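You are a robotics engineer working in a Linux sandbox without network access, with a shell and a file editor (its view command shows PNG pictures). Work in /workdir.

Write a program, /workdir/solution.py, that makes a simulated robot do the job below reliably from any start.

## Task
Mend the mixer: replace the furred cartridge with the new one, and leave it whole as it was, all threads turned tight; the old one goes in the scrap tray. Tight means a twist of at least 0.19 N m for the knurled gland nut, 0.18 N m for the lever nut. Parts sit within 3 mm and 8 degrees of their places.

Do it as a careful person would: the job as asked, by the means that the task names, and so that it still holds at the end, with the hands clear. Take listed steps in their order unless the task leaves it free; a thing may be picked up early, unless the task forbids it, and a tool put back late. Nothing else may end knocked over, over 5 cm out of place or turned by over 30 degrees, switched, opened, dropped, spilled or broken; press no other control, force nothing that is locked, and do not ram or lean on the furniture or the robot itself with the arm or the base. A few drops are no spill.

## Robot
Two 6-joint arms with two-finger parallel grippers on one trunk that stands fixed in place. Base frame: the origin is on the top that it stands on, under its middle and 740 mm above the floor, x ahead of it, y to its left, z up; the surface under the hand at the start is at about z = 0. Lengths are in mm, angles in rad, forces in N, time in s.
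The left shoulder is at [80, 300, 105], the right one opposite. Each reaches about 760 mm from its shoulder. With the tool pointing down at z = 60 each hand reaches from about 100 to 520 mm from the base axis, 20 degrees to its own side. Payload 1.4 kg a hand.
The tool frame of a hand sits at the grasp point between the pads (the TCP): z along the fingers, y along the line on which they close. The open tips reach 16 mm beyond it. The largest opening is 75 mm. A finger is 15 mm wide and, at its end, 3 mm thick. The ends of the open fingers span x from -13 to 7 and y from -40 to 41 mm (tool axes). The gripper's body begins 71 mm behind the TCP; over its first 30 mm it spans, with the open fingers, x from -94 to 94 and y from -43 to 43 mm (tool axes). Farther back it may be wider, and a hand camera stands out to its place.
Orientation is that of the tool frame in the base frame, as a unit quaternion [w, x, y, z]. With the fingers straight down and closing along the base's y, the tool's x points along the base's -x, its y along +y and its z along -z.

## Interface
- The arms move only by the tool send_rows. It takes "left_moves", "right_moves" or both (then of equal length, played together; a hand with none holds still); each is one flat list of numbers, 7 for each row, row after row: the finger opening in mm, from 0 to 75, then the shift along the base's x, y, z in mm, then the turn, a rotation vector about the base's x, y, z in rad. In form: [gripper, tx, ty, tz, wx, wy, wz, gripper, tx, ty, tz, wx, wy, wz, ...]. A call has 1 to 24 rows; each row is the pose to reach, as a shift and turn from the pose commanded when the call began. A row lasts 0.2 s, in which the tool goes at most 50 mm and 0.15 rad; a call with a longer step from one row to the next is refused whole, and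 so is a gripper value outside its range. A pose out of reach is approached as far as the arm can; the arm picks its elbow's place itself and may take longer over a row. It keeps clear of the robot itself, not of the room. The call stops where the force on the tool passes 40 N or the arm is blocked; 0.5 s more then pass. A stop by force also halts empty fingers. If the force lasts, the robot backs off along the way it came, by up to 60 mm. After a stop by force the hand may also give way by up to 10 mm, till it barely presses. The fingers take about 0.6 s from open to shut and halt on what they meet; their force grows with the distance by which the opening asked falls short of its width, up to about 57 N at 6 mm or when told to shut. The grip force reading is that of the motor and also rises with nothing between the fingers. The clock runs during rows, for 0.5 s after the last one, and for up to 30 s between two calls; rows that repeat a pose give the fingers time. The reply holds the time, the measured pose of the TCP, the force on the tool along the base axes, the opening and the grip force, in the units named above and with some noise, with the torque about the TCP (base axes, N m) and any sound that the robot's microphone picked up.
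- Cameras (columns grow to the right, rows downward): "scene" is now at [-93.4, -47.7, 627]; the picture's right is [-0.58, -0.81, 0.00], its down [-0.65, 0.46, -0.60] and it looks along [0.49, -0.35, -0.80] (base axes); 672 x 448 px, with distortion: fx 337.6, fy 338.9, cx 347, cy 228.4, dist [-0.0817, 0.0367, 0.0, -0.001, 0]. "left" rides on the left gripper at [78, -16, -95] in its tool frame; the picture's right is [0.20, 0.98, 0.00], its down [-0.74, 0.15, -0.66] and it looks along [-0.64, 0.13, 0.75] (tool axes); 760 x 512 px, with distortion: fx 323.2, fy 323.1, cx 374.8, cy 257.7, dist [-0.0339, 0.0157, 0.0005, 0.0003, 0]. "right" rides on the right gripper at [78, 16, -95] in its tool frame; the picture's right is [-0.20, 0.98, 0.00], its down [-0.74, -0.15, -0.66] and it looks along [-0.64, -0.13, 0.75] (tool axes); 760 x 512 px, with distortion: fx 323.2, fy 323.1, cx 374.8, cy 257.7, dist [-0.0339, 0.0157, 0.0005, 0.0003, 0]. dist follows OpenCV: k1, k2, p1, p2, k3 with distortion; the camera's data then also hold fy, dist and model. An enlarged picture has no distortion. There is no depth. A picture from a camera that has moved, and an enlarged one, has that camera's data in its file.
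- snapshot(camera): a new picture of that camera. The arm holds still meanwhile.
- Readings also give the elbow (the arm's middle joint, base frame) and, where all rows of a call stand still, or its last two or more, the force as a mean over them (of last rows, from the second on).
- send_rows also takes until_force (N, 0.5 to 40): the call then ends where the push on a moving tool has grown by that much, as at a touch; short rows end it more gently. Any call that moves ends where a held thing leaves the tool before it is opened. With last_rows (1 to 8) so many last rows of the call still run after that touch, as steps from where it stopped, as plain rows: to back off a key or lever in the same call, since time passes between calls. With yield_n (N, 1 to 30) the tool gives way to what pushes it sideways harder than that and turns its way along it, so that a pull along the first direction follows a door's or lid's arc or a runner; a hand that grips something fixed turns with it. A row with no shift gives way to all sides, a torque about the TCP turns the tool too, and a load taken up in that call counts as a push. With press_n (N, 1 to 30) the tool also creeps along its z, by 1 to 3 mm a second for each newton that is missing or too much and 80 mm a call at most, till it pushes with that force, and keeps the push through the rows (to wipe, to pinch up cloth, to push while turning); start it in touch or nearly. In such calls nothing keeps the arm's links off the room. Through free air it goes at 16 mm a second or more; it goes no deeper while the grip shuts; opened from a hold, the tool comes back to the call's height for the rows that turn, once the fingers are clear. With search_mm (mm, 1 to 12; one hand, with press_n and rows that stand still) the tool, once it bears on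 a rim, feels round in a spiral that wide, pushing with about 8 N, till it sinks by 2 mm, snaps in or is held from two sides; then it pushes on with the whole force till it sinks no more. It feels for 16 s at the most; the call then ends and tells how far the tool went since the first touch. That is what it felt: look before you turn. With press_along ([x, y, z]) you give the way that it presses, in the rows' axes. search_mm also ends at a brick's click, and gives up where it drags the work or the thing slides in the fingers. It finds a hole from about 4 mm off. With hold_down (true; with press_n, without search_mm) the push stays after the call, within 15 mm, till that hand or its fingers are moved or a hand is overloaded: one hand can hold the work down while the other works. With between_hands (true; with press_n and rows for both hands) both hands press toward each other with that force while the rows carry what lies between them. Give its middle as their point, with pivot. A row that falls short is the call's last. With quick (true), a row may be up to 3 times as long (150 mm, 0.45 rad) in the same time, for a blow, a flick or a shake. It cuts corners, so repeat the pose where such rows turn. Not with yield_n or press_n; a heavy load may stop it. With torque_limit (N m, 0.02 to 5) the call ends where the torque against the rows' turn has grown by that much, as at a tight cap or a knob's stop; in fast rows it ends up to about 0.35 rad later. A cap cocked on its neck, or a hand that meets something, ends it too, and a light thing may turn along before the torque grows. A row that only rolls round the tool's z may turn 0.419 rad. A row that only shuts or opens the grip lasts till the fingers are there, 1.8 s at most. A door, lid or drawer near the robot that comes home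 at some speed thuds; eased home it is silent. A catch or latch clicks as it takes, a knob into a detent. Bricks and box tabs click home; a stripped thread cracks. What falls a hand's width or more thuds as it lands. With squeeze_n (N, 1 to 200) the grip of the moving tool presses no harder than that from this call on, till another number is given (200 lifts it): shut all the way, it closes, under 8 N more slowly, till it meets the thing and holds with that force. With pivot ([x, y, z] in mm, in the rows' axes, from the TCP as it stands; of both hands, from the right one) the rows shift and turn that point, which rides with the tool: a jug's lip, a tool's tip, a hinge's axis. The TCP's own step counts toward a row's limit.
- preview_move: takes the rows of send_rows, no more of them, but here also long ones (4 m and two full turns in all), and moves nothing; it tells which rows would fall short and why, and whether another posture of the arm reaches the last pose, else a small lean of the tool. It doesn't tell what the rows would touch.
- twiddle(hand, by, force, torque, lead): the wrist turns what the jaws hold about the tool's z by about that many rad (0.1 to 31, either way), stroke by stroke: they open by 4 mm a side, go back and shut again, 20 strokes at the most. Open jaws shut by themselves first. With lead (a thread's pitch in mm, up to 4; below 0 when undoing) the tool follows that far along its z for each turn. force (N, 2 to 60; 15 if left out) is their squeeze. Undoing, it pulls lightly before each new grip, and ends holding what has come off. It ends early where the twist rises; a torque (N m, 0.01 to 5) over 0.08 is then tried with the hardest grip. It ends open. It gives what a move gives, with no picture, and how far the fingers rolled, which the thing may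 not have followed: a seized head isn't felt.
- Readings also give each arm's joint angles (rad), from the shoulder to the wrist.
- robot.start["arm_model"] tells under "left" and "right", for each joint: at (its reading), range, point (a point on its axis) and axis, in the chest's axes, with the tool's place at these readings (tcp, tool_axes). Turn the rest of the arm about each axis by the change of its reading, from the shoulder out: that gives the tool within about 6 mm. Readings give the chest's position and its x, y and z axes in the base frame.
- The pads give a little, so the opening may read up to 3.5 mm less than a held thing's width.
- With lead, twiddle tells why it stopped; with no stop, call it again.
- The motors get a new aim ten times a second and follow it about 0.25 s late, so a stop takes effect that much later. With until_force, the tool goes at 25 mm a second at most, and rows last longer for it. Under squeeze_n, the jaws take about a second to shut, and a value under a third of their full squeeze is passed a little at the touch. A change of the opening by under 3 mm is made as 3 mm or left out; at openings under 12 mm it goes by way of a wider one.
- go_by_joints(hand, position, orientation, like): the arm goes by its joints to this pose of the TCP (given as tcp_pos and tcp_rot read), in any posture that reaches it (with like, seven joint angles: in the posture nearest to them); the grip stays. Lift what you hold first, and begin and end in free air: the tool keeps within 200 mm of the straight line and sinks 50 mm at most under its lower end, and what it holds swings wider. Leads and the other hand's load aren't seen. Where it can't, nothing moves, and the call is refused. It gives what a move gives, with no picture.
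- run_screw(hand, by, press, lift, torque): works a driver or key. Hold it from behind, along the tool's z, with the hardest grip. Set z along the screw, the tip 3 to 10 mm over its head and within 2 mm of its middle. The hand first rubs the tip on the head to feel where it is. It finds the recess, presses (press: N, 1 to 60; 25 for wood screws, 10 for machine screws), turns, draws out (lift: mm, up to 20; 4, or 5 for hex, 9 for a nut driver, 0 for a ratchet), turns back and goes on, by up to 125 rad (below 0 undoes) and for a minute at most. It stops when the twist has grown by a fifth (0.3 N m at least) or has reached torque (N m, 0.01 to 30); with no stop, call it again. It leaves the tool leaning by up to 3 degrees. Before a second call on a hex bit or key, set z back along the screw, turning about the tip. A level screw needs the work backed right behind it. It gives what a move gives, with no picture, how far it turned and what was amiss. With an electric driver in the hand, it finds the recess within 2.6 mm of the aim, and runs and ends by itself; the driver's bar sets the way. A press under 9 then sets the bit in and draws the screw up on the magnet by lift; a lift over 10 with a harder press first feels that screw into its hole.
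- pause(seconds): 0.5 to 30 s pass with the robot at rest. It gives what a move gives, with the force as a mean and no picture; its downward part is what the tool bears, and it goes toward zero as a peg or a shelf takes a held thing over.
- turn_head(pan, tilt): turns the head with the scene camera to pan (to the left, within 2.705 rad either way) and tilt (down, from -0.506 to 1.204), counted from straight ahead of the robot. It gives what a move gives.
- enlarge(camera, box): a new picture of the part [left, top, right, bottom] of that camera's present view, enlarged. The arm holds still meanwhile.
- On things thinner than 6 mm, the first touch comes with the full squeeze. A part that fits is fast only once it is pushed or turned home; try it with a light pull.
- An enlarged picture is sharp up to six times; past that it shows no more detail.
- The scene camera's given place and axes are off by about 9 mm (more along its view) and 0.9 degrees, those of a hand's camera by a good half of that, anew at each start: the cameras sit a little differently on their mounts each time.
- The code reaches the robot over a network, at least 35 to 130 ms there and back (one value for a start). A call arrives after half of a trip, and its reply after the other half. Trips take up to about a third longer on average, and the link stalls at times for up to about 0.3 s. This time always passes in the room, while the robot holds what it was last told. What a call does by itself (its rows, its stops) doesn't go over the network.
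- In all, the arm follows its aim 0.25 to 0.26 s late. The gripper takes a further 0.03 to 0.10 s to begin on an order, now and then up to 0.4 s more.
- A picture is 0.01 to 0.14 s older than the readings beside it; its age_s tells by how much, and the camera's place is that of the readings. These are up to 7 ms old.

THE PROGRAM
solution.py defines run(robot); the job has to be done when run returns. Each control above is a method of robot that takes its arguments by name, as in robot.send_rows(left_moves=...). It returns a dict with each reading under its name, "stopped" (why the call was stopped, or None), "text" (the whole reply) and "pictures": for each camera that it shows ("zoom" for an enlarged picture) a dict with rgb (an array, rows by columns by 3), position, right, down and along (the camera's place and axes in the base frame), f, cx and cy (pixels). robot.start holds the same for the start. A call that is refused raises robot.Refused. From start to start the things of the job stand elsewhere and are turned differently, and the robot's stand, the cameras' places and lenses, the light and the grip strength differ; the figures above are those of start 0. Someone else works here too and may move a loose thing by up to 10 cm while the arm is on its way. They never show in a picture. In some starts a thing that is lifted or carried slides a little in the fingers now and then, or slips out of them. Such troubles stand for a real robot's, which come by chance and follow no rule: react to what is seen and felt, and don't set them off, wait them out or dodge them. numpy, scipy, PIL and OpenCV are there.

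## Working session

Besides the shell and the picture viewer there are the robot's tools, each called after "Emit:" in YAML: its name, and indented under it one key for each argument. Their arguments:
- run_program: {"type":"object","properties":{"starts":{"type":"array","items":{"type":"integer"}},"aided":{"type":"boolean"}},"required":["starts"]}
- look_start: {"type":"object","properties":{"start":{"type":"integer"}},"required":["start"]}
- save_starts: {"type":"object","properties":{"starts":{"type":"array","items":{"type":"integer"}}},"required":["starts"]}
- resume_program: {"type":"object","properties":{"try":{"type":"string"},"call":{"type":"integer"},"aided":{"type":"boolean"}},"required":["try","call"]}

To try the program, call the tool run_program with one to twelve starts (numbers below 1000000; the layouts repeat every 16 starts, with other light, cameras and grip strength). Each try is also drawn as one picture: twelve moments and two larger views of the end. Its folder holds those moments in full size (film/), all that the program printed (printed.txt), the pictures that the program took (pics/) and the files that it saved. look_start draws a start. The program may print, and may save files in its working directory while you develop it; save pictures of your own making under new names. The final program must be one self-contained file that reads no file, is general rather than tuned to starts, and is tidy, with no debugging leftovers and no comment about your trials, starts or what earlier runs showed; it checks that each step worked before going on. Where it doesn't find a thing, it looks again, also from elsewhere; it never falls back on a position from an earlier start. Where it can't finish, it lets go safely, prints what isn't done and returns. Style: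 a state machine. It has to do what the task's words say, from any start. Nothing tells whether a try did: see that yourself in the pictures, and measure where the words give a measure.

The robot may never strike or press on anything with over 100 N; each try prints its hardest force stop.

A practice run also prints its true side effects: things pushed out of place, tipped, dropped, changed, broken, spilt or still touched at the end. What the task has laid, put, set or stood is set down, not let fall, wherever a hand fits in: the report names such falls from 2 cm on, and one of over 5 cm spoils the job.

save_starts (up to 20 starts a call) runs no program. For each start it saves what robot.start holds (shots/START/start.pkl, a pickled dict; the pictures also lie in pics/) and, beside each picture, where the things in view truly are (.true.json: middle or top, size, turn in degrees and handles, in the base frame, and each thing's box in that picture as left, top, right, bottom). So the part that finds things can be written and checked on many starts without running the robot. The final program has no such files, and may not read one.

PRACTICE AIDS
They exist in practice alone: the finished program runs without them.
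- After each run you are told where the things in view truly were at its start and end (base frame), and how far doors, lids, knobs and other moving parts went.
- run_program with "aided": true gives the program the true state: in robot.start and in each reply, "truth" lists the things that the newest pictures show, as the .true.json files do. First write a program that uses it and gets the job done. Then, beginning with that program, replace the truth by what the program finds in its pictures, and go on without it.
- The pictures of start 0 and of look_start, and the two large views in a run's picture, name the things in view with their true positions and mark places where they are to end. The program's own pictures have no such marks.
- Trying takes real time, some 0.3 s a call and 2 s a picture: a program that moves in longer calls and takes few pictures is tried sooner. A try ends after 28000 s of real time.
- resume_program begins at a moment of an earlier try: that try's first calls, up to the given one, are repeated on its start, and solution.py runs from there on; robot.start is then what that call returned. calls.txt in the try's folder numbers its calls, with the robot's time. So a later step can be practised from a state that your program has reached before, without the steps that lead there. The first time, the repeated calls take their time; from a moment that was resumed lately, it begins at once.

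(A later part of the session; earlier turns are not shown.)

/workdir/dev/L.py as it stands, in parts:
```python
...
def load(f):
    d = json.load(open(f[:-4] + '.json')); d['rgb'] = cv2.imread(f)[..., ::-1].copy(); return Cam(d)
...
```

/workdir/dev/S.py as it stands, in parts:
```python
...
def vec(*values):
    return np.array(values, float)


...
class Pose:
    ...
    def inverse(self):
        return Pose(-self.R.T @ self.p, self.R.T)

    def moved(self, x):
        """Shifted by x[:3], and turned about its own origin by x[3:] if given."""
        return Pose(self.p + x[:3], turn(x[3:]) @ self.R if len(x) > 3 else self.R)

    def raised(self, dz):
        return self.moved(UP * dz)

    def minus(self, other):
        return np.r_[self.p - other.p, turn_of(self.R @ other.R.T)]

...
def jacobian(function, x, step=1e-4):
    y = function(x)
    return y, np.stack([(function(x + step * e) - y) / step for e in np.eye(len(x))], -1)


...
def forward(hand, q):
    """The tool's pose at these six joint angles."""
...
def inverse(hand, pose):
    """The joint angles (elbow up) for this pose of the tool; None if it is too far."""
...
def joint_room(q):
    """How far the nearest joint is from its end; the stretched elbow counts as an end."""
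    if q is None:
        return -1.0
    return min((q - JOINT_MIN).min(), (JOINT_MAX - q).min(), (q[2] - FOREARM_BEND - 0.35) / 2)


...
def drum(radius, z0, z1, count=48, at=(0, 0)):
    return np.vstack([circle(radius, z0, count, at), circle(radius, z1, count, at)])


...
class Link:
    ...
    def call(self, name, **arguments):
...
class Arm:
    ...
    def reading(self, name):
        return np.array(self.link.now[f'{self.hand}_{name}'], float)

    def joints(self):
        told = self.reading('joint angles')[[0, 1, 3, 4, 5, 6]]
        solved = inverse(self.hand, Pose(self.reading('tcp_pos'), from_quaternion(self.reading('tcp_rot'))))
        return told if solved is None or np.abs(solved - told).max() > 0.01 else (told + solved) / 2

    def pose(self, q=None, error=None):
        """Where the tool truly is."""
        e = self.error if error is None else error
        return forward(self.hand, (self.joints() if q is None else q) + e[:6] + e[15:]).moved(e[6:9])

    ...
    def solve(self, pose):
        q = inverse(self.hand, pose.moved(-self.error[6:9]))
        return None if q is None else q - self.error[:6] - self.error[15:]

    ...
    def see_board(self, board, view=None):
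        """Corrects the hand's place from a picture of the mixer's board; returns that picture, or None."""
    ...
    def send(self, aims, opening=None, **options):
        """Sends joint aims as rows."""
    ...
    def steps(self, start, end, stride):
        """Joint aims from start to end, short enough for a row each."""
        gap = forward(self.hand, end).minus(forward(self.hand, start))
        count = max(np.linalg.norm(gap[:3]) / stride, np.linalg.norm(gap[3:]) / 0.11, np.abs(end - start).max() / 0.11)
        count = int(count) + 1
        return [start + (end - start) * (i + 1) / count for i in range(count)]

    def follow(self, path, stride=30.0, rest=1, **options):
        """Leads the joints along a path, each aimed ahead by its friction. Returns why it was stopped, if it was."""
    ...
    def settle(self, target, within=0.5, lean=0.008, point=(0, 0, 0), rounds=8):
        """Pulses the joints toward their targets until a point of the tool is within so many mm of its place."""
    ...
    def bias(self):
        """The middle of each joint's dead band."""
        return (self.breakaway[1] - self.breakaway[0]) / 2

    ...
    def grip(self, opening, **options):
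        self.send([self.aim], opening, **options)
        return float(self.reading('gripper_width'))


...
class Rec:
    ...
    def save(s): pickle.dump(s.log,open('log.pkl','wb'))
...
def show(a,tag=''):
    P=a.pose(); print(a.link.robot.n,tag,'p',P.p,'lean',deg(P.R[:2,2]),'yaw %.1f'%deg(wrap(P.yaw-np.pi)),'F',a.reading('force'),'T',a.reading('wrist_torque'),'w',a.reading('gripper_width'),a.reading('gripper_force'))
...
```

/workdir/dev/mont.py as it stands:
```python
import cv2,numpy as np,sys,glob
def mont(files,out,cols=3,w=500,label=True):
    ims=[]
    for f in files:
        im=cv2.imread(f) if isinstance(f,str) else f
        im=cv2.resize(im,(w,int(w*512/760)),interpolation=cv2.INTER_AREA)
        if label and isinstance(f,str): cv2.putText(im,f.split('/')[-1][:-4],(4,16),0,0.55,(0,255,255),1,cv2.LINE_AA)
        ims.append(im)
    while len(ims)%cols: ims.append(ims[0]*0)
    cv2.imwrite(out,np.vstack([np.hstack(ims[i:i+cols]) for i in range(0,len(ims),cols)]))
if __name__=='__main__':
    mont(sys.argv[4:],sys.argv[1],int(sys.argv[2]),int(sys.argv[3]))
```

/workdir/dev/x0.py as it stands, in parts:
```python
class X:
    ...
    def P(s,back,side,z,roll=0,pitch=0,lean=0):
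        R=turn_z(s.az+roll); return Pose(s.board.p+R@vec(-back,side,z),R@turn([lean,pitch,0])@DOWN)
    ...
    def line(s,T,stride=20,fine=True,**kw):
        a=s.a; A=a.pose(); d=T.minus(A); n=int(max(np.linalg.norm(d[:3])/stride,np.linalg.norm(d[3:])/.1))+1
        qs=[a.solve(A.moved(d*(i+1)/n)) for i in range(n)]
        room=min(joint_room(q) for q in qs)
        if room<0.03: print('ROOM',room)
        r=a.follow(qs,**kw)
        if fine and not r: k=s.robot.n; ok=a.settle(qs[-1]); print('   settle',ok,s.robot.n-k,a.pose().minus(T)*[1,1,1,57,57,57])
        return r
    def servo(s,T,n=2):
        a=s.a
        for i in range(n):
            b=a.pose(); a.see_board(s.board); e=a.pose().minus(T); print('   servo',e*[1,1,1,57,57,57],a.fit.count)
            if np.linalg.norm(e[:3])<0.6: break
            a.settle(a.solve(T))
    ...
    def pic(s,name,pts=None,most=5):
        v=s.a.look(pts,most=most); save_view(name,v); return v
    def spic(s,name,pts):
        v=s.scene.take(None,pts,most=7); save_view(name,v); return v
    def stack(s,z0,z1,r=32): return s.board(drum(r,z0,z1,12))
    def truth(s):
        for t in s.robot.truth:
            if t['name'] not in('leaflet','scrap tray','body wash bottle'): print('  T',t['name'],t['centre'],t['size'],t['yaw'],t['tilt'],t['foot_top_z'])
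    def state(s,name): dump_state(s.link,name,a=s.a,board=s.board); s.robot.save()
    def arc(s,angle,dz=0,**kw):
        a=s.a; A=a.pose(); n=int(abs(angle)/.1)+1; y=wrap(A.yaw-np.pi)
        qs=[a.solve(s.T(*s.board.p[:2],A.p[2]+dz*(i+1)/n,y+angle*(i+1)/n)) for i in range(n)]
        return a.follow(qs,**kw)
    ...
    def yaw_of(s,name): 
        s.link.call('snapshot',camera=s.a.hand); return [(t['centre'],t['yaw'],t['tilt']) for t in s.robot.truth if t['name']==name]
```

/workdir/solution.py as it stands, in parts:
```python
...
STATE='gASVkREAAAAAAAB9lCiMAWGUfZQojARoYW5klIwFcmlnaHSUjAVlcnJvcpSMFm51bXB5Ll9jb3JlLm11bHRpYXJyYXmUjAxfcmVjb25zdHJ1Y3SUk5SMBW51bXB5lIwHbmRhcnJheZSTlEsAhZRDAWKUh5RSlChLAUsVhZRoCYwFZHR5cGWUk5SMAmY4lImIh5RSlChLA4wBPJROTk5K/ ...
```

```bash
cd /workdir && cat dev/harness.py dev/x0.py dev/e3.py dev/build.sh; head -c 6000 runs/010_start0/printed.txt; tail -20 runs/010_start0/calls.txt
```

```text
import pickle, base64, time
np.set_printoptions(precision=2, suppress=True, linewidth=200)
class Rec:
    def __init__(s, robot): s.r=robot; s.Refused=robot.Refused; s.start=robot.start; s.n=0; s.log=[]; s.keep('start',{},robot.start); s.truth=robot.start.get('truth')
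    def keep(s,name,kw,r):
        d={k:v for k,v in r.items() if k!='pictures'}
        d['pictures']={k:{a:b for a,b in v.items() if a!='rgb'} for k,v in r.get('pictures',{}).items()}
        s.log.append((s.n,name,kw,d))
    def __getattr__(s,name):
        if name.startswith('__'): raise AttributeError(name)
        def f(**kw):
            s.n+=1
            r=getattr(s.r,name)(**kw); s.keep(name,kw,r)
            if r.get('truth'): s.truth=r['truth']
            if name=='send_rows':
                x=[l for l in r['text'].split('\n') if not l.startswith(('clock','left_','right_','chest','head')) and 'joints allow' not in l]
                if x or r['stopped']: print('   [%d]'%s.n,r['stopped'],x)
            elif name not in('snapshot','enlarge'):
                print('   [%d]'%s.n,name,r['stopped'],[l for l in r['text'].split('\n') if not l.startswith(('clock','left_','right_','chest','head'))])
            return r
        return f
    def save(s): pickle.dump(s.log,open('log.pkl','wb'))
def save_view(name,view):
    cv2.imwrite(name+'.png',np.clip(view.image,0,255).astype(np.uint8)[...,::-1])
    pickle.dump((view.pose.p,view.pose.R,view.focal,view.centre,view.lens),open(name+'.cam','wb'))
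def load_view(name):
    name=name[:-4] if name.endswith('.png') else name
    p,R,f,c,k=pickle.load(open(name+'.cam','rb'))
    return View(dict(f=f[0],fy=f[1],cx=c[0],cy=c[1],dist=k,rgb=cv2.imread(name+'.png')[...,::-1]),Pose(p,R))
def deg(x): return np.degrees(x)
def show(a,tag=''):
    P=a.pose(); print(a.link.robot.n,tag,'p',P.p,'lean',deg(P.R[:2,2]),'yaw %.1f'%deg(wrap(P.yaw-np.pi)),'F',a.reading('force'),'T',a.reading('wrist_torque'),'w',a.reading('gripper_width'),a.reading('gripper_force'))
def dump_state(link,name,**objs):
    st={}
    for k,o in objs.items():
        st[k]=({a:b for a,b in o.__dict__.items() if a not in('link','eye','fit')} if isinstance(o,Arm) else (o.p,o.R) if isinstance(o,Pose) else o)
    pickle.dump(st,open(name+'.state','wb')); print('STATE',name,'call',link.robot.n)
class X:
    def __init__(s,robot,state=None,whole=None):
        s.robot=Rec(robot)
        if state:
            s.robot.start=dict(robot.start); s.robot.start['pictures']={k:robot.snapshot(camera=k)['pictures'][k] for k in('scene','left','right')}
            if 'right_tcp_pos' not in robot.start: s.robot.start.update({k:v for k,v in robot.pause(seconds=0.5).items() if k!='pictures'})
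        s.link=Link(s.robot); s.k=0
        if state:
            st=pickle.loads(base64.b64decode(state)); s.board=Pose(*st['board']); s.a=Arm(s.link,st['a']['hand']); s.a.__dict__.update(st['a'])
        else:
            t=[x for x in s.robot.truth if x['name']=='chrome sleeve'][0]
            s.board=Pose(t['centre'][:2]+[0],turn_z(np.radians(t['yaw']+90)))
            s.a=Arm(s.link,'left' if s.board.p[1]>50 else 'right')
        d=s.board.p-arm_base(s.a.hand); s.az=np.arctan2(d[1],d[0]); s.scene=Eye(s.link,'scene')
    def P(s,back,side,z,roll=0,pitch=0,lean=0):
        R=turn_z(s.az+roll); return Pose(s.board.p+R@vec(-back,side,z),R@turn([lean,pitch,0])@DOWN)
    def T(s,x,y,z,yaw,pitch=0): return Pose([x,y,z],turn_z(yaw)@turn([0,pitch,0])@DOWN)
    def line(s,T,stride=20,fine=True,**kw):
        a=s.a; A=a.pose(); d=T.minus(A); n=int(max(np.linalg.norm(d[:3])/stride,np.linalg.norm(d[3:])/.1))+1
        qs=[a.solve(A.moved(d*(i+1)/n)) for i in range(n)]
        room=min(joint_room(q) for q in qs)
        if room<0.03: print('ROOM',room)
        r=a.follow(qs,**kw)
        if fine and not r: k=s.robot.n; ok=a.settle(qs[-1]); print('   settle',ok,s.robot.n-k,a.pose().minus(T)*[1,1,1,57,57,57])
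        return r
    def servo(s,T,n=2):
        a=s.a
        for i in range(n):
            b=a.pose(); a.see_board(s.board); e=a.pose().minus(T); print('   servo',e*[1,1,1,57,57,57],a.fit.count)
            if np.linalg.norm(e[:3])<0.6: break
            a.settle(a.solve(T))
    def calib(s):
        a=s.a; a.follow([a.solve(Pose(a.pose().p+[-20,0,45],turn([0,-.3,0])@DOWN))]); a.see_fingers()
        for T in(s.P(30,0,185,0,-.3),s.P(20,0,180,-.9,-.3),s.P(20,0,180,.9,-.3),s.P(0,0,165,0,-.15)):
            a.follow([a.solve(T)],rest=2); a.see_board(s.board)
    def pic(s,name,pts=None,most=5):
        v=s.a.look(pts,most=most); save_view(name,v); return v
    def spic(s,name,pts):
        v=s.scene.take(None,pts,most=7); save_view(name,v); return v
    def stack(s,z0,z1,r=32): return s.board(drum(r,z0,z1,12))
    def truth(s):
        for t in s.robot.truth:
            if t['name'] not in('leaflet','scrap tray','body wash bottle'): print('  T',t['name'],t['centre'],t['size'],t['yaw'],t['tilt'],t['foot_top_z'])
    def state(s,name): dump_state(s.link,name,a=s.a,board=s.board); s.robot.save()
    def arc(s,angle,dz=0,**kw):
        a=s.a; A=a.pose(); n=int(abs(angle)/.1)+1; y=wrap(A.yaw-np.pi)
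        qs=[a.solve(s.T(*s.board.p[:2],A.p[2]+dz*(i+1)/n,y+angle*(i+1)/n)) for i in range(n)]
        return a.follow(qs,**kw)
    def twist(s,step,n,tag=''):
        a=s.a; o=[]
        for i in range(n):
            aim=forward(a.hand,a.aim); q=inverse(a.hand,Pose(aim.p,turn(-aim.R[:,2]*step)@aim.R))
            a.send([q]*4); o.append((round(deg(wrap(a.pose().yaw-np.pi)),1),round((a.aim-a.joints())[5]*1000),float(a.reading('wrist_torque')[2])))
        print(tag,' '.join('%s/%s/%s'%t for t in o))
    def yaw_of(s,name): 
        s.link.call('snapshot',camera=s.a.hand); return [(t['centre'],t['yaw'],t['tilt']) for t in s.robot.truth if t['name']==name]
def run(robot):
    x=X(robot,STATE); a=x.a
    x.arc(-1.0); x.servo(x.P(0,0,135,-1.0)); a.grip(0,squeeze_n=40); show(a)
    x.twist(0.02,14); print(x.yaw_of('lever nut'))
    x.arc(1.6,0.5); show(a); print(x.yaw_of('lever nut'))
    for i in range(8):
        z=a.pose().p[2]
        x.line(a.pose().raised(4),fine=False); show(a,'pull'); print(x.yaw_of('lever nut'))
        if a.pose().p[2]>z+2.5: break
        a.settle(a.solve(a.pose()),rounds=0); a.grip(38); x.arc(-2.0); a.settle(a.solve(x.P(0,0,135+i*0.5,-1.0))); a.grip(0,squeeze_n=30)
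        x.arc(2.0,0.7); show(a,'turned'); print(x.yaw_of('lever nut'))
    x.pic('a2',x.stack(95,135)); x.state('s2')
#!/bin/sh
# usage: [STATE=file] build.sh files...
cd /workdir; cat src/[a-y]_*.py dev/harness.py > dev/S.py; cat dev/S.py "$@" > solution.py
if [ -n "$STATE" ]; then echo "STATE='$(base64 -w0 $STATE)'" >> solution.py; else echo "STATE=None" >> solution.py; fi
   servo [-0.33  1.24 -0.69  0.12  0.21  0.43] [138   7   2  17  20   5  11]
   servo [ 0.43  0.34  0.58  0.11 -0.02 -0.15] [132   6   0  20  20   9  10]
13  p [249.72 -79.97 135.19] lean [ 0.09 -0.09] yaw -8.1 F [-1.1 -0.5 -0.8] T [-0.14  0.02  0.03] w 24.8 35.8
 -8.0/-18/-0.08 -7.5/-30/-0.15 -6.6/-32/-0.16 -5.4/-32/-0.17 -4.5/-36/-0.2 -3.3/-34/-0.18 -2.1/-33/-0.16 -0.9/-32/-0.21 0.3/-29/-0.15 1.3/-33/-0.14 2.6/-30/-0.18 3.4/-36/-0.15 4.8/-31/-0.18 5.8/-36/-0.17
[([250.0, -80.0, 125.0], -76.0, 0)]
29  p [248.76 -78.13 137.04] lean [ 0.33 -0.04] yaw 96.3 F [-0.3  3.4  1.1] T [ 0.06 -0.38 -0.16] w 24.8 36.2
[([250.0, -80.0, 125.0], 16.0, 0)]
31 pull p [247.27 -78.07 137.18] lean [ 0.17 -0.25] yaw 97.0 F [-1.9 -4.1 -3.8] T [ 0.12 -0.17  0.  ] w 24.8 36.3
[([250.0, -80.0, 125.0], 16.0, 0)]
45 turned p [248.68 -79.01 136.07] lean [0.58 0.11] yaw 105.8 F [0.  2.6 2. ] T [ 0.17 -0.43 -0.1 ] w 25.0 28.5
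[([250.0, -80.0, 125.0], 130.0, 0)]
47 pull p [246.91 -79.03 136.29] lean [ 0.34 -0.24] yaw 106.5 F [-3.2 -6.6 -3. ] T [ 0.31 -0.22  0.05] w 25.0 29.0
[([250.0, -80.0, 125.0], 130.0, 0)]
61 turned p [247.28 -77.99 136.85] lean [0.   0.69] yaw 105.9 F [1.  3.4 3. ] T [-0.15 -0.13 -0.09] w 25.0 26.0
[([250.0, -80.0, 125.0], -116.0, 0)]
63 pull p [246.42 -78.43 137.02] lean [-0.21  0.39] yaw 106.1 F [-2.  -6.2 -2.8] T [ 0.16 -0.22 -0.04] w 25.0 26.0
[([250.0, -80.0, 125.0], -116.0, 0)]
72 turned p [247.43 -77.71 137.46] lean [0.12 0.75] yaw 105.7 F [0.6 4.5 2.6] T [-0.02 -0.19 -0.05] w 24.8 26.6
[([250.0, -80.0, 126.0], -2.0, 0)]
74 pull p [246.42 -77.83 137.73] lean [-0.09  0.66] yaw 106.1 F [-2.5 -4.3 -2.5] T [ 0.14 -0.23  0.03] w 24.8 27.5
[([250.0, -80.0, 126.0], -1.0, 0)]
85 turned p [247.66 -77.57 138.15] lean [-0.07  0.39] yaw 105.8 F [0.3 2.5 2.3] T [ 0.15 -0.3  -0.07] w 25.0 26.8
[([250.0, -80.0, 126.0], 113.0, 0)]
87 pull p [246.47 -78.07 138.  ] lean [-0.54  0.02] yaw 106.4 F [-2.4 -6.1 -3.2] T [ 0.21 -0.23  0.01] w 25.0 26.3
[([250.0, -80.0, 126.0], 114.0, 0)]
101 turned p [247.16 -77.23 139.31] lean [0.04 0.49] yaw 106.0 F [0.8 3.2 3.3] T [ 0.05 -0.25 -0.05] w 24.8 26.9
[([250.0, -80.0, 126.0], -133.0, 0)]
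103 pull p [246.33 -77.37 139.18] lean [-0.13  0.3 ] yaw 106.4 F [-2.4 -4.6 -3. ] T [ 0.19 -0.2   0.04] w 24.8 26.5
[([250.0, -80.0, 126.0], -132.0, 0)]
111 turned p [247.35 -77.83 138.96] lean [-0.05  0.62] yaw 105.6 F [-0.4  3.4  2. ] T [ 0.08 -0.28 -0.07] w 24.8 26.9
[([250.0, -80.0, 127.0], -18.0, 0)]
113 pull p [246.52 -78.07 138.74] lean [-0.41  0.21] yaw 106.2 F [-2.1 -4.9 -3.7] T [ 0.17 -0.2   0.  ] w 24.8 27.1
[([250.0, -80.0, 127.0], -18.0, 0)]
124 turned p [247.51 -78.06 139.53] lean [-0.05  0.42] yaw 105.9 F [1.7 4.2 2.8] T [-0.12 -0.13 -0.09] w 24.8 26.8
[([250.0, -80.0, 127.0], 95.0, 0)]
126 pull p [246.5  -78.18 139.4 ] lean [-0.28  0.3 ] yaw 106.7 F [-1.3 -4.8 -5.7] T [ 0.13 -0.2   0.  ] w 24.8 26.6
[([250.0, -80.0, 127.0], 96.0, 0)]
135 turned p [247.27 -77.96 139.69] lean [0.06 0.87] yaw 106.0 F [0.3 1.5 1.3] T [ 0.02 -0.26 -0.06] w 24.8 26.3
[([250.0, -80.0, 127.0], -150.0, 0)]
STATE s2 call 137
153 225.7 s send_rows
154 227.0 s send_rows
155 228.3 s send_rows
156 229.5 s send_rows
157 230.8 s send_rows
158 232.2 s send_rows
159 237.5 s send_rows
160 237.7 s snapshot
161 238.7 s send_rows
162 238.9 s snapshot
163 239.8 s send_rows
164 240.8 s send_rows
165 246.1 s send_rows
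166 247.5 s send_rows
167 248.7 s send_rows
168 250.0 s send_rows
169 251.5 s send_rows
170 256.7 s send_rows
171 256.9 s snapshot
172 257.1 s enlarge
```

```bash
cd /workdir && cat > dev/e4.py <<'EOF'
def run(robot):
    x=X(robot,STATE); a=x.a
    z0=139.5
    for i in range(10):
        a.settle(a.solve(a.pose()),rounds=0); a.grip(38); x.arc(-2.0); a.settle(a.solve(x.P(0,0,z0+i*0.3,-1.0))); a.grip(0,squeeze_n=30)
        x.arc(2.0,0.7); show(a,'turned'); 
        z=a.pose().p[2]
        x.line(a.pose().raised(5),fine=False); show(a,'pull'); print(x.yaw_of('lever nut'))
        if a.pose().p[2]>z+2.5: break
    x.state('s3')
    x.line(a.pose().raised(15),fine=False); show(a,'up'); print(x.yaw_of('lever nut'))
    x.pic('a2',x.stack(95,160)); x.spic('sc',x.stack(90,160)); x.truth(); x.state('s4')
EOF
STATE=runs/010_start0/s2.state dev/build.sh dev/x0.py dev/e4.py
```

```text
(no output)
```

Emit:
resume_program:
  try: "010_start0"
  call: 172
  aided: true

```text
start 0: the program ran to its end; ended at 276 s after 15 calls; force stops 0; side effects: mx knob is still touched; picture: runs/011_start0/film.png
truly, at the start (base frame, mm): new cartridge middle [136.0, -95.0, 45.0], turned -165.0 degrees; chrome sleeve middle [250.0, -80.0, 69.0], turned -90.0 degrees; mixer lever middle [222.0, -80.0, 108.0], turned -90.0 degrees; lever nut middle [250.0, -80.0, 124.0], turned -90.0 degrees; scrap tray top [318.0, -307.0, 4.0], turned 112.0 degrees; scrap tray middle [318.0, -307.0, 13.0], turned 112.0 degrees; leaflet middle [544.0, -32.0, 133.0], turned -84.0 degrees
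truly, at the end (base frame, mm): new cartridge middle [136.0, -95.0, 45.0], turned -165.0 degrees; chrome sleeve middle [250.0, -80.0, 69.0], turned -90.0 degrees; mixer lever middle [222.0, -81.0, 108.0], turned -88.0 degrees; lever nut middle [249.0, -79.0, 146.0], turned -36.0 degrees; furred cartridge middle [250.0, -80.0, 79.0], turned -89.0 degrees; scrap tray top [318.0, -307.0, 4.0], turned 112.0 degrees; scrap tray middle [318.0, -307.0, 13.0], turned 112.0 degrees; leaflet middle [544.0, -32.0, 133.0], turned -84.0 degrees
6 turned p [247.71 -77.95 140.92] lean [0.18 0.85] yaw 106.2 F [1.8 3.2 2.9] T [-0.01 -0.07 -0.05] w 25.0 26.6
7 pull p [246.91 -77.47 144.14] lean [0.08 0.81] yaw 106.6 F [-1.2 -2.8 -2.8] T [ 0.03 -0.07 -0.04] w 25.0 26.5
[([250.0, -80.0, 131.0], -36.0, 1)]
STATE s3 call 8
9 up p [246.41 -76.96 159.48] lean [0.26 1.18] yaw 106.8 F [-2.  -3.3 -2.9] T [ 0.02 -0.01 -0.04] w 25.0 27.1
[([249.0, -79.0, 146.0], -36.0, 1)]
  T new cartridge [136.0, -95.0, 45.0] [40.0, 35.0, 89.0] -165.0 0 [0.0, 89.0]
  T chrome sleeve [250.0, -80.0, 69.0] [57.0, 57.0, 58.0] -90.0 0 [40.0, 98.0]
  T mixer lever [222.0, -81.0, 108.0] [30.0, 87.0, 17.0] -88.0 0 [100.0, 117.0]
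  T lever nut [249.0, -79.0, 146.0] [26.0, 26.0, 16.0] -36.0 1 [138.0, 154.0]
  T furred cartridge [250.0, -80.0, 79.0] [40.0, 35.0, 89.0] -89.0 0 [34.0, 123.0]
STATE s4 call 12
```

```bash
cd /workdir && python3 dev/mont.py /tmp/m.png 2 760 runs/011_start0/a2.png runs/011_start0/sc.png; tail -5 runs/011_start0/calls.txt
```

```text
183 274.4 s snapshot
184 275.6 s send_rows
185 275.7 s snapshot
186 275.9 s enlarge
187 276.1 s enlarge
```

View /tmp/m.png

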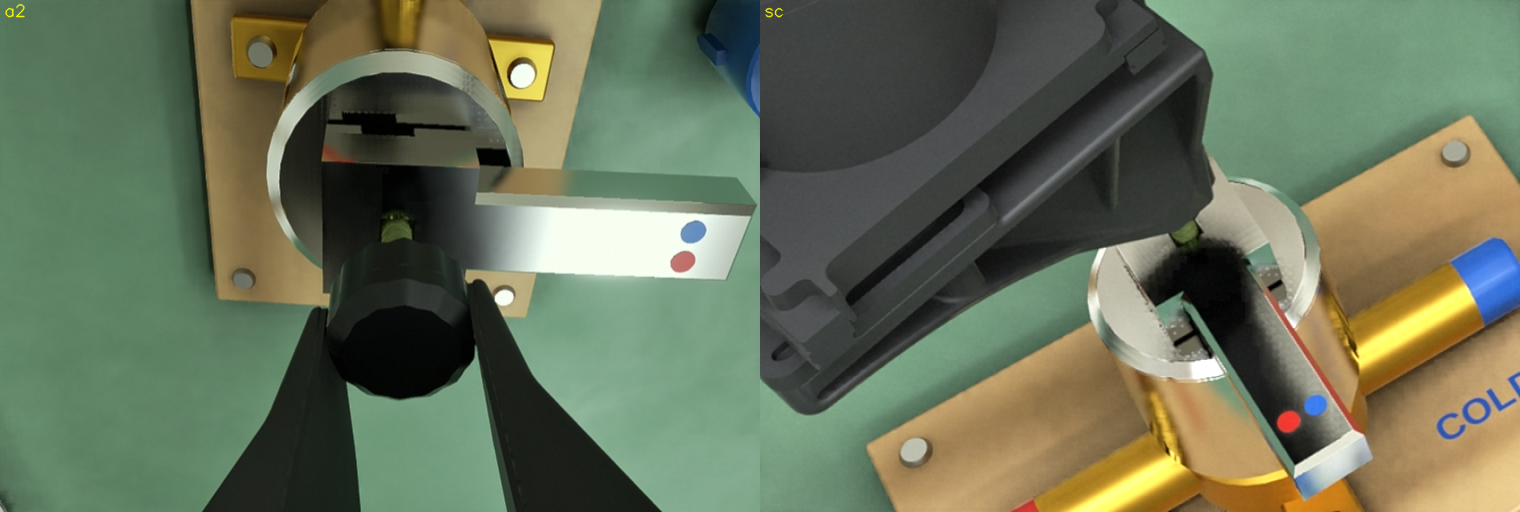

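```bash
cd /workdir && cat >> dev/x0.py <<'EOF'
    def th(s,name,fresh=True):
        if fresh: s.link.call('snapshot',camera=s.a.hand)
        for t in s.robot.truth:
            if t['name']==name: return t
    def go(s,T,fine=True,**kw):
        a=s.a; q=a.solve(T)
        if joint_room(q)<0.03: print('ROOM',joint_room(q))
        r=a.follow([q],**kw)
        if fine and not r: a.settle(q)
        return r
    def down(s,z,step=1.5,limit=2.5):
        a=s.a; A=a.pose(); n=int(abs(A.p[2]-z)/step)+1
        qs=[a.solve(A.raised((z-A.p[2])*(i+1)/n)) for i in range(n)]
        return a.follow(qs,rest=2)
EOF
cat > dev/e5.py <<'EOF'
def run(robot):
    x=X(robot,STATE); a=x.a
    x.go(x.T(370,-150,150,0.6),fine=False); x.line(x.T(370,-150,30,0.6)); x.pic('n0',a.pose()(drum(20,0,35,8))); x.down(20.5); show(a,'set'); a.grip(45); print(x.th('lever nut'))
    x.line(a.pose().raised(60),fine=False); x.pic('n1',np.array([370,-150,0])+drum(20,0,20,8))
    x.go(x.P(0,0,170,0,-.2),fine=False,rest=2); a.see_board(x.board)
    x.pic('l0',x.stack(95,125,25))
    T=x.T(250,-80,150,0); x.go(T); x.servo(T,1); x.pic('l1',x.stack(95,125,25))
    T=x.T(250,-80,119,0); x.line(T); x.servo(T); a.grip(0,squeeze_n=30); show(a,'lever'); x.state('s5')
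    for k in range(4):
        x.line(a.pose().raised(7),fine=False); show(a,'up'); print(x.th('mixer lever'))
    x.line(a.pose().raised(8),fine=False); x.pic('l2',x.stack(95,150,25)); x.spic('l3',x.stack(90,160))
    x.go(x.T(390,-50,150,np.pi/2),fine=False); x.line(x.T(390,-50,30,np.pi/2)); x.down(18); show(a,'set'); a.grip(50); print(x.th('mixer lever'))
    x.line(a.pose().raised(60),fine=False); x.pic('l4',np.array([390,-70,0])+drum(55,0,20,8))
    x.line(x.T(390,-50,160,np.pi/2),fine=False); x.spic('l5',x.stack(40,125))
    x.go(x.P(0,0,170,0,-.2),fine=False,rest=2); a.grip(75); a.see_board(x.board)
    x.pic('v0',x.stack(80,125,30)); x.state('s6'); x.truth()
EOF
STATE=runs/011_start0/s4.state dev/build.sh dev/x0.py dev/e5.py
```

```text
(no output)
```

Emit:
resume_program:
  try: "011_start0"
  call: 187
  aided: true

```text
start 0: the program ran to its end; ended at 374 s after 74 calls; force stops 1, the hardest at 43 N; side effects: none; picture: runs/012_start0/film.png
truly, at the start (base frame, mm): new cartridge middle [136.0, -95.0, 45.0], turned -165.0 degrees; chrome sleeve middle [250.0, -80.0, 69.0], turned -90.0 degrees; mixer lever middle [222.0, -80.0, 108.0], turned -90.0 degrees; lever nut middle [250.0, -80.0, 124.0], turned -90.0 degrees; scrap tray top [318.0, -307.0, 4.0], turned 112.0 degrees; scrap tray middle [318.0, -307.0, 13.0], turned 112.0 degrees; leaflet middle [544.0, -32.0, 133.0], turned -84.0 degrees
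truly, at the end (base frame, mm): new cartridge middle [136.0, -95.0, 45.0], turned -165.0 degrees; chrome sleeve middle [249.0, -80.0, 69.0], turned -90.0 degrees; mixer lever middle [222.0, -77.0, 110.0], turned -95.0 degrees; lever nut middle [372.0, -151.0, 8.0], turned -108.0 degrees; furred cartridge middle [250.0, -80.0, 79.0], turned -92.0 degrees; scrap tray top [318.0, -307.0, 4.0], turned 112.0 degrees; scrap tray middle [318.0, -307.0, 13.0], turned 112.0 degrees; leaflet middle [544.0, -32.0, 133.0], turned -84.0 degrees
 -81.0, 109.0], 'size': [30.0, 87.0, 17.0], 'yaw': -89.0, 'tilt': 0, 'foot_top_z': [100.0, 118.0]}
50 up p [249.96 -80.82 119.68] lean [-0.49 -0.68] yaw 0.1 F [-4.3 -2.5 -9.2] T [ 0.03 -0.05  0.03] w 29.8 28.2
{'name': 'mixer lever', 'centre': [222.0, -81.0, 109.0], 'size': [30.0, 87.0, 17.0], 'yaw': -89.0, 'tilt': 0, 'foot_top_z': [100.0, 118.0]}
ROOM -0.21202497326199032
   [55] stopped in row 8 (right hand): the held thing left the tool; the commanded pose is now the measured one ['stopped in row 8 (right hand): the held thing left the tool; the commanded pose is now the measured one']
   [56] stopped in row 15 (right hand): the force on the tool passed its limit at 43 N (the readings are from after the stop); the commanded pose is now the measured one ['stops so far: 1, the hardest at 43 N', 'stopped in row 15 (right hand): the force on the tool passed its limit at 43 N (the readings are from after the stop); the commanded pose is now the measured one']
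   [57] None ['stops so far: 1, the hardest at 43 N']
   [58] None ['stops so far: 1, the hardest at 43 N']
   [59] None ['stops so far: 1, the hardest at 43 N']
   [60] None ['stops so far: 1, the hardest at 43 N']
60 set p [ 155.03 -102.25   97.27] lean [-6.48  9.63] yaw -10.8 F [1.8 0.8 1. ] T [-0.06 -0.02  0.  ] w 0.0 0.1
   [61] None ['stops so far: 1, the hardest at 43 N']
{'name': 'mixer lever', 'centre': [221.0, -76.0, 110.0], 'size': [30.0, 87.0, 17.0], 'yaw': -95.0, 'tilt': 4, 'foot_top_z': [98.0, 122.0]}
   [63] None ['right hand out of reach, approached as far as the arm can: row 7 (row 7: joint 6 at its end (1 is at the shoulder); short by 13.0 mm and 0.07 rad)', 'stops so far: 1, the hardest at 43 N']
ROOM -0.3363284150077086
   [65] None ['right hand out of reach, approached as far as the arm can: row 1 (row 1: joint 6 at its end (1 is at the shoulder); short by 12.0 mm and 0.07 rad)', 'stops so far: 1, the hardest at 43 N']
   [66] None ['stops so far: 1, the hardest at 43 N']
   [68] None ['stops so far: 1, the hardest at 43 N']
   [69] None ['stops so far: 1, the hardest at 43 N']
STATE s6 call 71
  T new cartridge [136.0, -95.0, 45.0] [40.0, 35.0, 89.0] -165.0 0 [0.0, 89.0]
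  T chrome sleeve [249.0, -80.0, 69.0] [57.0, 57.0, 58.0] -90.0 0 [40.0, 98.0]
  T mixer lever [222.0, -77.0, 110.0] [30.0, 87.0, 17.0] -95.0 3 [99.0, 121.0]
  T lever nut [372.0, -151.0, 8.0] [26.0, 26.0, 16.0] -108.0 0 [0.0, 16.0]
  T furred cartridge [250.0, -80.0, 79.0] [40.0, 35.0, 89.0] -92.0 0 [34.0, 123.0]
```

```bash
cd /workdir && head -40 runs/012_start0/printed.txt | cut -c1-220; python3 dev/mont.py /tmp/m.png 3 620 runs/012_start0/{n0,n1,l0,l1,l2,l3}.png
```

```text
ROOM 0.01774859763787795
   settle True 5 [-0.16  0.07  0.17  0.01 -0.02 -0.07]
9 set p [ 370.3  -149.47   22.45] lean [0.14 0.11] yaw 34.2 F [-0.4 -0.7  1.1] T [-0.01  0.07 -0.01] w 25.0 27.1
{'name': 'lever nut', 'centre': [372.0, -151.0, 8.0], 'size': [26.0, 26.0, 16.0], 'yaw': -108.0, 'tilt': 0, 'foot_top_z': [0.0, 16.0]}
   servo [-0.16  1.39  1.1   0.28 -0.27  0.13] [154   6   4  23  22   8   5]
   settle True 5 [ 0.1   0.25 -0.21  0.02 -0.05  0.24]
   servo [ 0.9   0.14 -0.31  0.05 -0.1   0.2 ] [131   5   5  23  23   7   6]
   servo [ 0.46 -0.31 -0.17 -0.12  0.11 -0.01] [146   5   5  23  23   5   4]
43 lever p [250.23 -80.08 118.82] lean [-0.05 -0.12] yaw 0.1 F [ 1.5  0.4 -0.5] T [-0.03  0.01  0.  ] w 29.8 28.0
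STATE s5 call 43
44 up p [249.59 -80.86 119.47] lean [-0.41 -0.41] yaw 0.1 F [-5.1 -3.1 -8.9] T [ 0.07 -0.07  0.02] w 29.8 27.8
{'name': 'mixer lever', 'centre': [222.0, -80.0, 109.0], 'size': [30.0, 87.0, 17.0], 'yaw': -89.0, 'tilt': 0, 'foot_top_z': [100.0, 117.0]}
46 up p [249.69 -80.76 119.7 ] lean [-0.49 -0.49] yaw 0.1 F [-3.4 -2.  -8.7] T [ 0.06 -0.04  0.01] w 29.8 28.0
{'name': 'mixer lever', 'centre': [222.0, -80.0, 109.0], 'size': [30.0, 87.0, 17.0], 'yaw': -89.0, 'tilt': 0, 'foot_top_z': [100.0, 117.0]}
48 up p [249.7  -80.8  119.82] lean [-0.57 -0.56] yaw 0.1 F [ -4.7  -3.2 -10.1] T [ 0.07 -0.03  0.02] w 29.8 28.1
{'name': 'mixer lever', 'centre': [222.0, -81.0, 109.0], 'size': [30.0, 87.0, 17.0], 'yaw': -89.0, 'tilt': 0, 'foot_top_z': [100.0, 118.0]}
50 up p [249.96 -80.82 119.68] lean [-0.49 -0.68] yaw 0.1 F [-4.3 -2.5 -9.2] T [ 0.03 -0.05  0.03] w 29.8 28.2
{'name': 'mixer lever', 'centre': [222.0, -81.0, 109.0], 'size': [30.0, 87.0, 17.0], 'yaw': -89.0, 'tilt': 0, 'foot_top_z': [100.0, 118.0]}
ROOM -0.21202497326199032
   [55] stopped in row 8 (right hand): the held thing left the tool; the commanded pose is now the measured one ['stopped in row 8 (right hand): the held thing left the tool; the commanded pose is now the measured one']
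   [56] stopped in row 15 (right hand): the force on the tool passed its limit at 43 N (the readings are from after the stop); the commanded pose is now the measured one ['stops so far: 1, the hardest at 43 N', 'stopped 
   [57] None ['stops so far: 1, the hardest at 43 N']
   [58] None ['stops so far: 1, the hardest at 43 N']
   [59] None ['stops so far: 1, the hardest at 43 N']
   [60] None ['stops so far: 1, the hardest at 43 N']
60 set p [ 155.03 -102.25   97.27] lean [-6.48  9.63] yaw -10.8 F [1.8 0.8 1. ] T [-0.06 -0.02  0.  ] w 0.0 0.1
   [61] None ['stops so far: 1, the hardest at 43 N']
{'name': 'mixer lever', 'centre': [221.0, -76.0, 110.0], 'size': [30.0, 87.0, 17.0], 'yaw': -95.0, 'tilt': 4, 'foot_top_z': [98.0, 122.0]}
   [63] None ['right hand out of reach, approached as far as the arm can: row 7 (row 7: joint 6 at its end (1 is at the shoulder); short by 13.0 mm and 0.07 rad)', 'stops so far: 1, the hardest at 43 N']
ROOM -0.3363284150077086
   [65] None ['right hand out of reach, approached as far as the arm can: row 1 (row 1: joint 6 at its end (1 is at the shoulder); short by 12.0 mm and 0.07 rad)', 'stops so far: 1, the hardest at 43 N']
   [66] None ['stops so far: 1, the hardest at 43 N']
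   [68] None ['stops so far: 1, the hardest at 43 N']
   [69] None ['stops so far: 1, the hardest at 43 N']
STATE s6 call 71
  T new cartridge [136.0, -95.0, 45.0] [40.0, 35.0, 89.0] -165.0 0 [0.0, 89.0]
  T chrome sleeve [249.0, -80.0, 69.0] [57.0, 57.0, 58.0] -90.0 0 [40.0, 98.0]
  T mixer lever [222.0, -77.0, 110.0] [30.0, 87.0, 17.0] -95.0 3 [99.0, 121.0]
  T lever nut [372.0, -151.0, 8.0] [26.0, 26.0, 16.0] -108.0 0 [0.0, 16.0]
  T furred cartridge [250.0, -80.0, 79.0] [40.0, 35.0, 89.0] -92.0 0 [34.0, 123.0]
```

View /tmp/m.png

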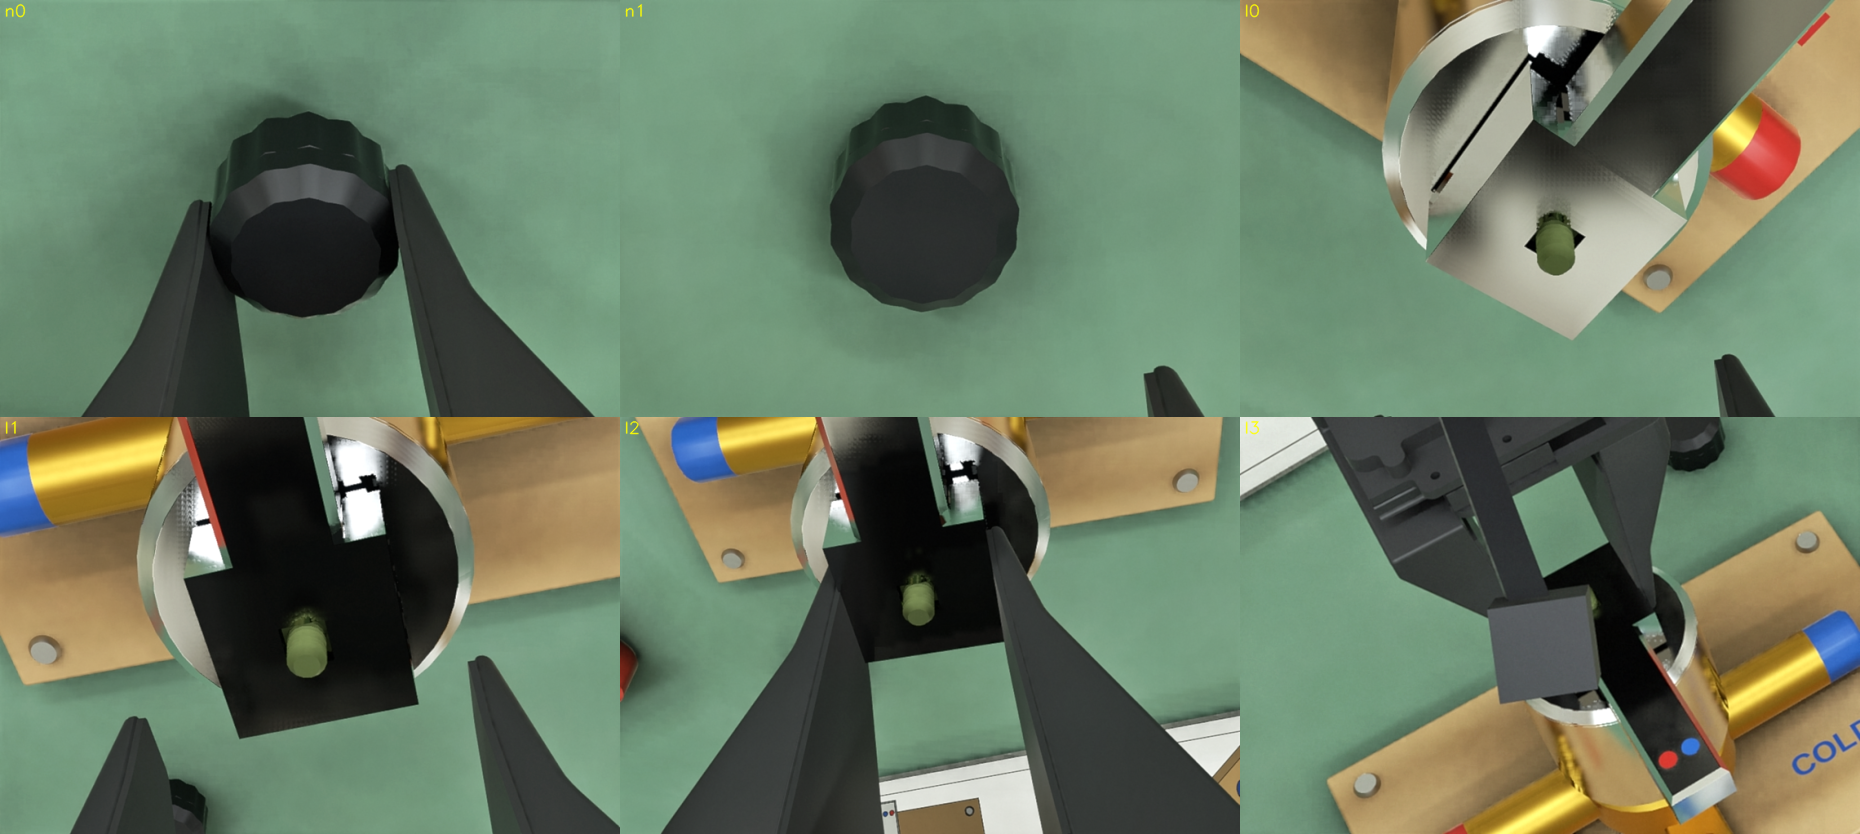

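```bash
cd /workdir && cat > dev/an3.py <<'EOF'
import sys; sys.path.insert(0,'dev')
from S import *
def jac(hand,q):
    P=forward(hand,q); return jacobian(lambda x: forward(hand,x).minus(P),q,1e-6)[1]
rows=[]
for run,state,upto in(('012_start0','011_start0/s4',54),('010_start0','009_start0/s1',999)):
    st=pickle.load(open(f'runs/{state}.state','rb')); aim=forward('right',st['a']['aim'])
    for n,name,kw,r in pickle.load(open(f'runs/{run}/log.pkl','rb')):
        if name!='send_rows' or n>upto: continue
        aim=aim.moved(np.array(kw['right_moves'][-6:]))
        q=np.array(r['right_joint angles'])[[0,1,3,4,5,6]]; J=jac('right',q); J[:3]/=1000
        tau=J.T@np.r_[r['right_force'],r['right_wrist_torque']]
        rows.append(np.r_[inverse('right',aim)-q,tau])
R=np.array(rows)
for j in range(6):
    k=np.polyfit(R[:,j],R[:,6+j],1); print(j,k, 'rms',np.std(np.polyval(k,R[:,j])-R[:,6+j]),'range',R[:,j].min(),R[:,j].max())
EOF
python3 dev/an3.py
```

```text
0 [-16.48   0.03] rms 0.23048513596569012 range -0.007590211620202902 0.005536646538281564
1 [13.99  0.12] rms 0.5122028010987751 range -0.026458728715540086 0.022158804573672142
2 [-65.53  -0.04] rms 0.3837110465758893 range -0.05029394048551872 0.023023993247492713
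3 [41.27  0.09] rms 0.4062755432288572 range -0.016762076440002494 0.037516415475004505
4 [-5.25  0.01] rms 0.10120481240796238 range -0.016144865721299473 0.013114440256079662
5 [-1.28  0.01] rms 0.07022488817816983 range -0.038661976061428516 0.018410249856093408
```

```bash
cd /workdir && cat >> dev/x0.py <<'EOF'
def jac(hand,q):
    P=forward(hand,q); J=jacobian(lambda x: forward(hand,x).minus(P),q,1e-6)[1]; J[:3]/=1000; return J
def tau(a): return jac(a.hand,a.joints()).T@np.r_[a.reading('force'),a.reading('wrist_torque')]
EOF
cat > dev/e6.py <<'EOF'
def run(robot):
    x=X(robot,STATE); a=x.a
    q0=a.joints()
    for j,amp in enumerate((.03,.03,.03,.06,.06,.04)):
        for s in(1,-1):
            q=q0.copy(); q[j]+=s*amp
            a.send(a.steps(a.aim,q,20)+[q]*2); print(j,s,'d',(a.aim-a.joints())*1000,'tau',tau(a),'F',a.reading('force'))
    a.send(a.steps(a.aim,q0,20)+[q0]*2); show(a); x.robot.save()
EOF
STATE=runs/012_start0/s5.state dev/build.sh dev/x0.py dev/e6.py
```

```text
(no output)
```

Emit:
resume_program:
  try: "012_start0"
  call: 233
  aided: true

```text
start 0: the program ran to its end; ended at 346 s after 16 calls; force stops 0; side effects: mx lever is still touched; picture: runs/013_start0/film.png
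truly, at the start (base frame, mm): new cartridge middle [136.0, -95.0, 45.0], turned -165.0 degrees; chrome sleeve middle [250.0, -80.0, 69.0], turned -90.0 degrees; mixer lever middle [222.0, -80.0, 108.0], turned -90.0 degrees; lever nut middle [250.0, -80.0, 124.0], turned -90.0 degrees; scrap tray top [318.0, -307.0, 4.0], turned 112.0 degrees; scrap tray middle [318.0, -307.0, 13.0], turned 112.0 degrees; leaflet middle [544.0, -32.0, 133.0], turned -84.0 degrees
truly, at the end (base frame, mm): new cartridge middle [136.0, -95.0, 45.0], turned -165.0 degrees; chrome sleeve middle [250.0, -81.0, 69.0], turned -90.0 degrees; mixer lever middle [222.0, -81.0, 109.0], turned -89.0 degrees; lever nut middle [372.0, -151.0, 8.0], turned -108.0 degrees; furred cartridge middle [250.0, -80.0, 79.0], turned -89.0 degrees; scrap tray top [318.0, -307.0, 4.0], turned 112.0 degrees; scrap tray middle [318.0, -307.0, 13.0], turned 112.0 degrees; leaflet middle [544.0, -32.0, 133.0], turned -84.0 degrees
0 1 d [15.25 -0.09  1.91 -0.24 -8.11  0.8 ] tau [-1.04 -0.95 -1.12 -0.21  0.41 -0.04] F [ 3.3 -1.4  3.6]
0 -1 d [-16.46   2.02  -2.71   1.98   7.12   0.51] tau [ 0.54 -0.15 -0.44 -0.31 -0.27  0.08] F [-0.4  2.2  0.5]
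1 1 d [ 3.2  28.32 -1.97  0.23  7.75 -0.87] tau [ 0.16 -0.59  0.14  0.59 -0.1  -0.11] F [-1.9 -1.6  1.8]
1 -1 d [  1.75 -27.45   0.38  -1.22   4.13  -1.26] tau [-0.21  0.29 -0.66 -0.83  0.03  0.1 ] F [ 2.8  2.2 -0.7]
2 1 d [ 2.02  0.78 27.13 -0.32  5.33 -1.03] tau [-0.04 -1.35 -2.13 -0.83 -0.16  0.12] F [2.7 2.9 5.1]
2 -1 d [  4.45   1.1  -30.22   0.35   6.07   0.42] tau [ 0.25  1.24  2.04  0.82  0.   -0.1 ] F [-3.2 -2.4 -4.8]
3 1 d [ 2.15  1.53 -1.62 53.28  4.83 -0.93] tau [ 0.35 -0.02 -0.13 -0.16 -0.24 -0.02] F [-0.4  1.  -0.1]
3 -1 d [  2.22   2.07  -2.61 -52.22   2.43  -1.73] tau [ 0.22 -0.58 -0.15  0.45 -0.11 -0.08] F [-1.2 -0.5  2.4]
4 1 d [ 1.59  1.37 -1.62  2.17 54.68 -1.35] tau [ 0.52 -0.73 -0.66 -0.03 -0.5   0.06] F [-1.1  1.4  2.5]
4 -1 d [  2.88   2.02  -2.33   3.91 -49.55  -2.15] tau [-0.04  0.38  0.72  0.32  0.22 -0.04] F [-1.  -1.3 -1.6]
5 1 d [ 3.43  0.99 -1.48 -0.15  4.73 16.9 ] tau [-0.03 -0.33  0.41  0.63  0.01 -0.13] F [-1.6 -2.2  0.9]
5 -1 d [  3.8    0.8   -1.31   1.22   2.57 -16.21] tau [ 0.07 -0.11 -0.08 -0.   -0.02  0.05] F [-0.3  0.2  0.3]
13  p [250.74 -81.01 118.81] lean [-0.17  0.11] yaw 0.7 F [0.2 0.6 0.4] T [-0.04 -0.05  0.03] w 29.8 28.0
```

```bash
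cd /workdir && cat >> dev/x0.py <<'EOF'
KP=vec(80,80,80,5,5,5)
def load(a,q,F,M=(0,0,0)): return jac(a.hand,q).T@np.r_[F,M]/KP
EOF
cat > dev/e7.py <<'EOF'
def run(robot):
    x=X(robot,STATE); a=x.a
    P0=a.pose()
    for f in (3,6,9,12,15,18,21,24,27):
        z=a.pose().p[2]; q=a.solve(P0.raised(z-P0.p[2]+1.5))
        q=q+load(a,q,[0,0,f])+a.bias()
        a.send(a.steps(a.aim,q,20)+[q]*2); show(a,'f%d'%f); print('    ',(a.aim-a.joints())*1000, x.th('mixer lever')['centre'])
        if a.pose().p[2]>P0.p[2]+22: break
    x.robot.save()
EOF
STATE=runs/012_start0/s5.state dev/build.sh dev/x0.py dev/e7.py
```

```text
(no output)
```

Emit:
resume_program:
  try: "012_start0"
  call: 233
  aided: true

```text
start 0: the program ran to its end; ended at 338 s after 15 calls; force stops 0; side effects: mx lever is still touched; picture: runs/014_start0/film.png
truly, at the start (base frame, mm): new cartridge middle [136.0, -95.0, 45.0], turned -165.0 degrees; chrome sleeve middle [250.0, -80.0, 69.0], turned -90.0 degrees; mixer lever middle [222.0, -80.0, 108.0], turned -90.0 degrees; lever nut middle [250.0, -80.0, 124.0], turned -90.0 degrees; scrap tray top [318.0, -307.0, 4.0], turned 112.0 degrees; scrap tray middle [318.0, -307.0, 13.0], turned 112.0 degrees; leaflet middle [544.0, -32.0, 133.0], turned -84.0 degrees
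truly, at the end (base frame, mm): new cartridge middle [136.0, -95.0, 45.0], turned -165.0 degrees; chrome sleeve middle [249.0, -80.0, 69.0], turned -90.0 degrees; mixer lever middle [205.0, -80.0, 142.0], turned -90.0 degrees; lever nut middle [372.0, -151.0, 8.0], turned -108.0 degrees; scrap tray top [318.0, -307.0, 4.0], turned 112.0 degrees; scrap tray middle [318.0, -307.0, 13.0], turned 112.0 degrees; leaflet middle [544.0, -32.0, 133.0], turned -84.0 degrees
1 f3 p [249.09 -80.67 119.36] lean [-0.37 -0.23] yaw 0.0 F [-0.2 -0.9 -3.6] T [ 0.04 -0.07  0.03] w 29.8 28.0
     [ -1.66 -12.43 -14.34  11.53 -13.63  -2.67] [221.0, -81.0, 108.0]
3 f6 p [249.06 -81.02 119.61] lean [-0.43 -0.27] yaw 0.0 F [-1.4 -0.7 -6. ] T [ 0.06 -0.08  0.02] w 29.8 28.2
     [ -0.78 -22.87 -24.08  27.01 -28.69  -2.  ] [221.0, -81.0, 109.0]
5 f9 p [248.59 -80.78 120.31] lean [-0.43 -0.21] yaw 0.1 F [ -0.9  -0.5 -10.1] T [ 0.   -0.07  0.  ] w 29.8 28.4
     [ -2.07 -32.02 -32.22  41.49 -43.33  -2.49] [221.0, -81.0, 109.0]
7 f12 p [248.85 -81.01 120.71] lean [-0.43 -0.11] yaw -0.0 F [  0.2   0.6 -11.5] T [-0.03 -0.14 -0.01] w 29.8 28.0
     [ -0.17 -41.12 -43.41  59.48 -57.46  -2.78] [221.0, -81.0, 109.0]
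9 f15 p [247.84 -80.4  123.73] lean [-0.66 -0.01] yaw 0.1 F [  1.1   0.3 -11.4] T [-0.02 -0.18  0.  ] w 29.8 28.0
     [ -1.8  -52.11 -41.47  63.31 -68.69  -2.65] [221.0, -81.0, 112.0]
11 f18 p [235.7  -80.19 150.84] lean [-2.12  3.25] yaw -0.1 F [-0.6  0.  -1.5] T [-0.01 -0.1  -0.02] w 29.8 28.7
     [  1.95 -13.76 -17.2   18.66 -25.49  -3.51] [205.0, -80.0, 142.0]
```

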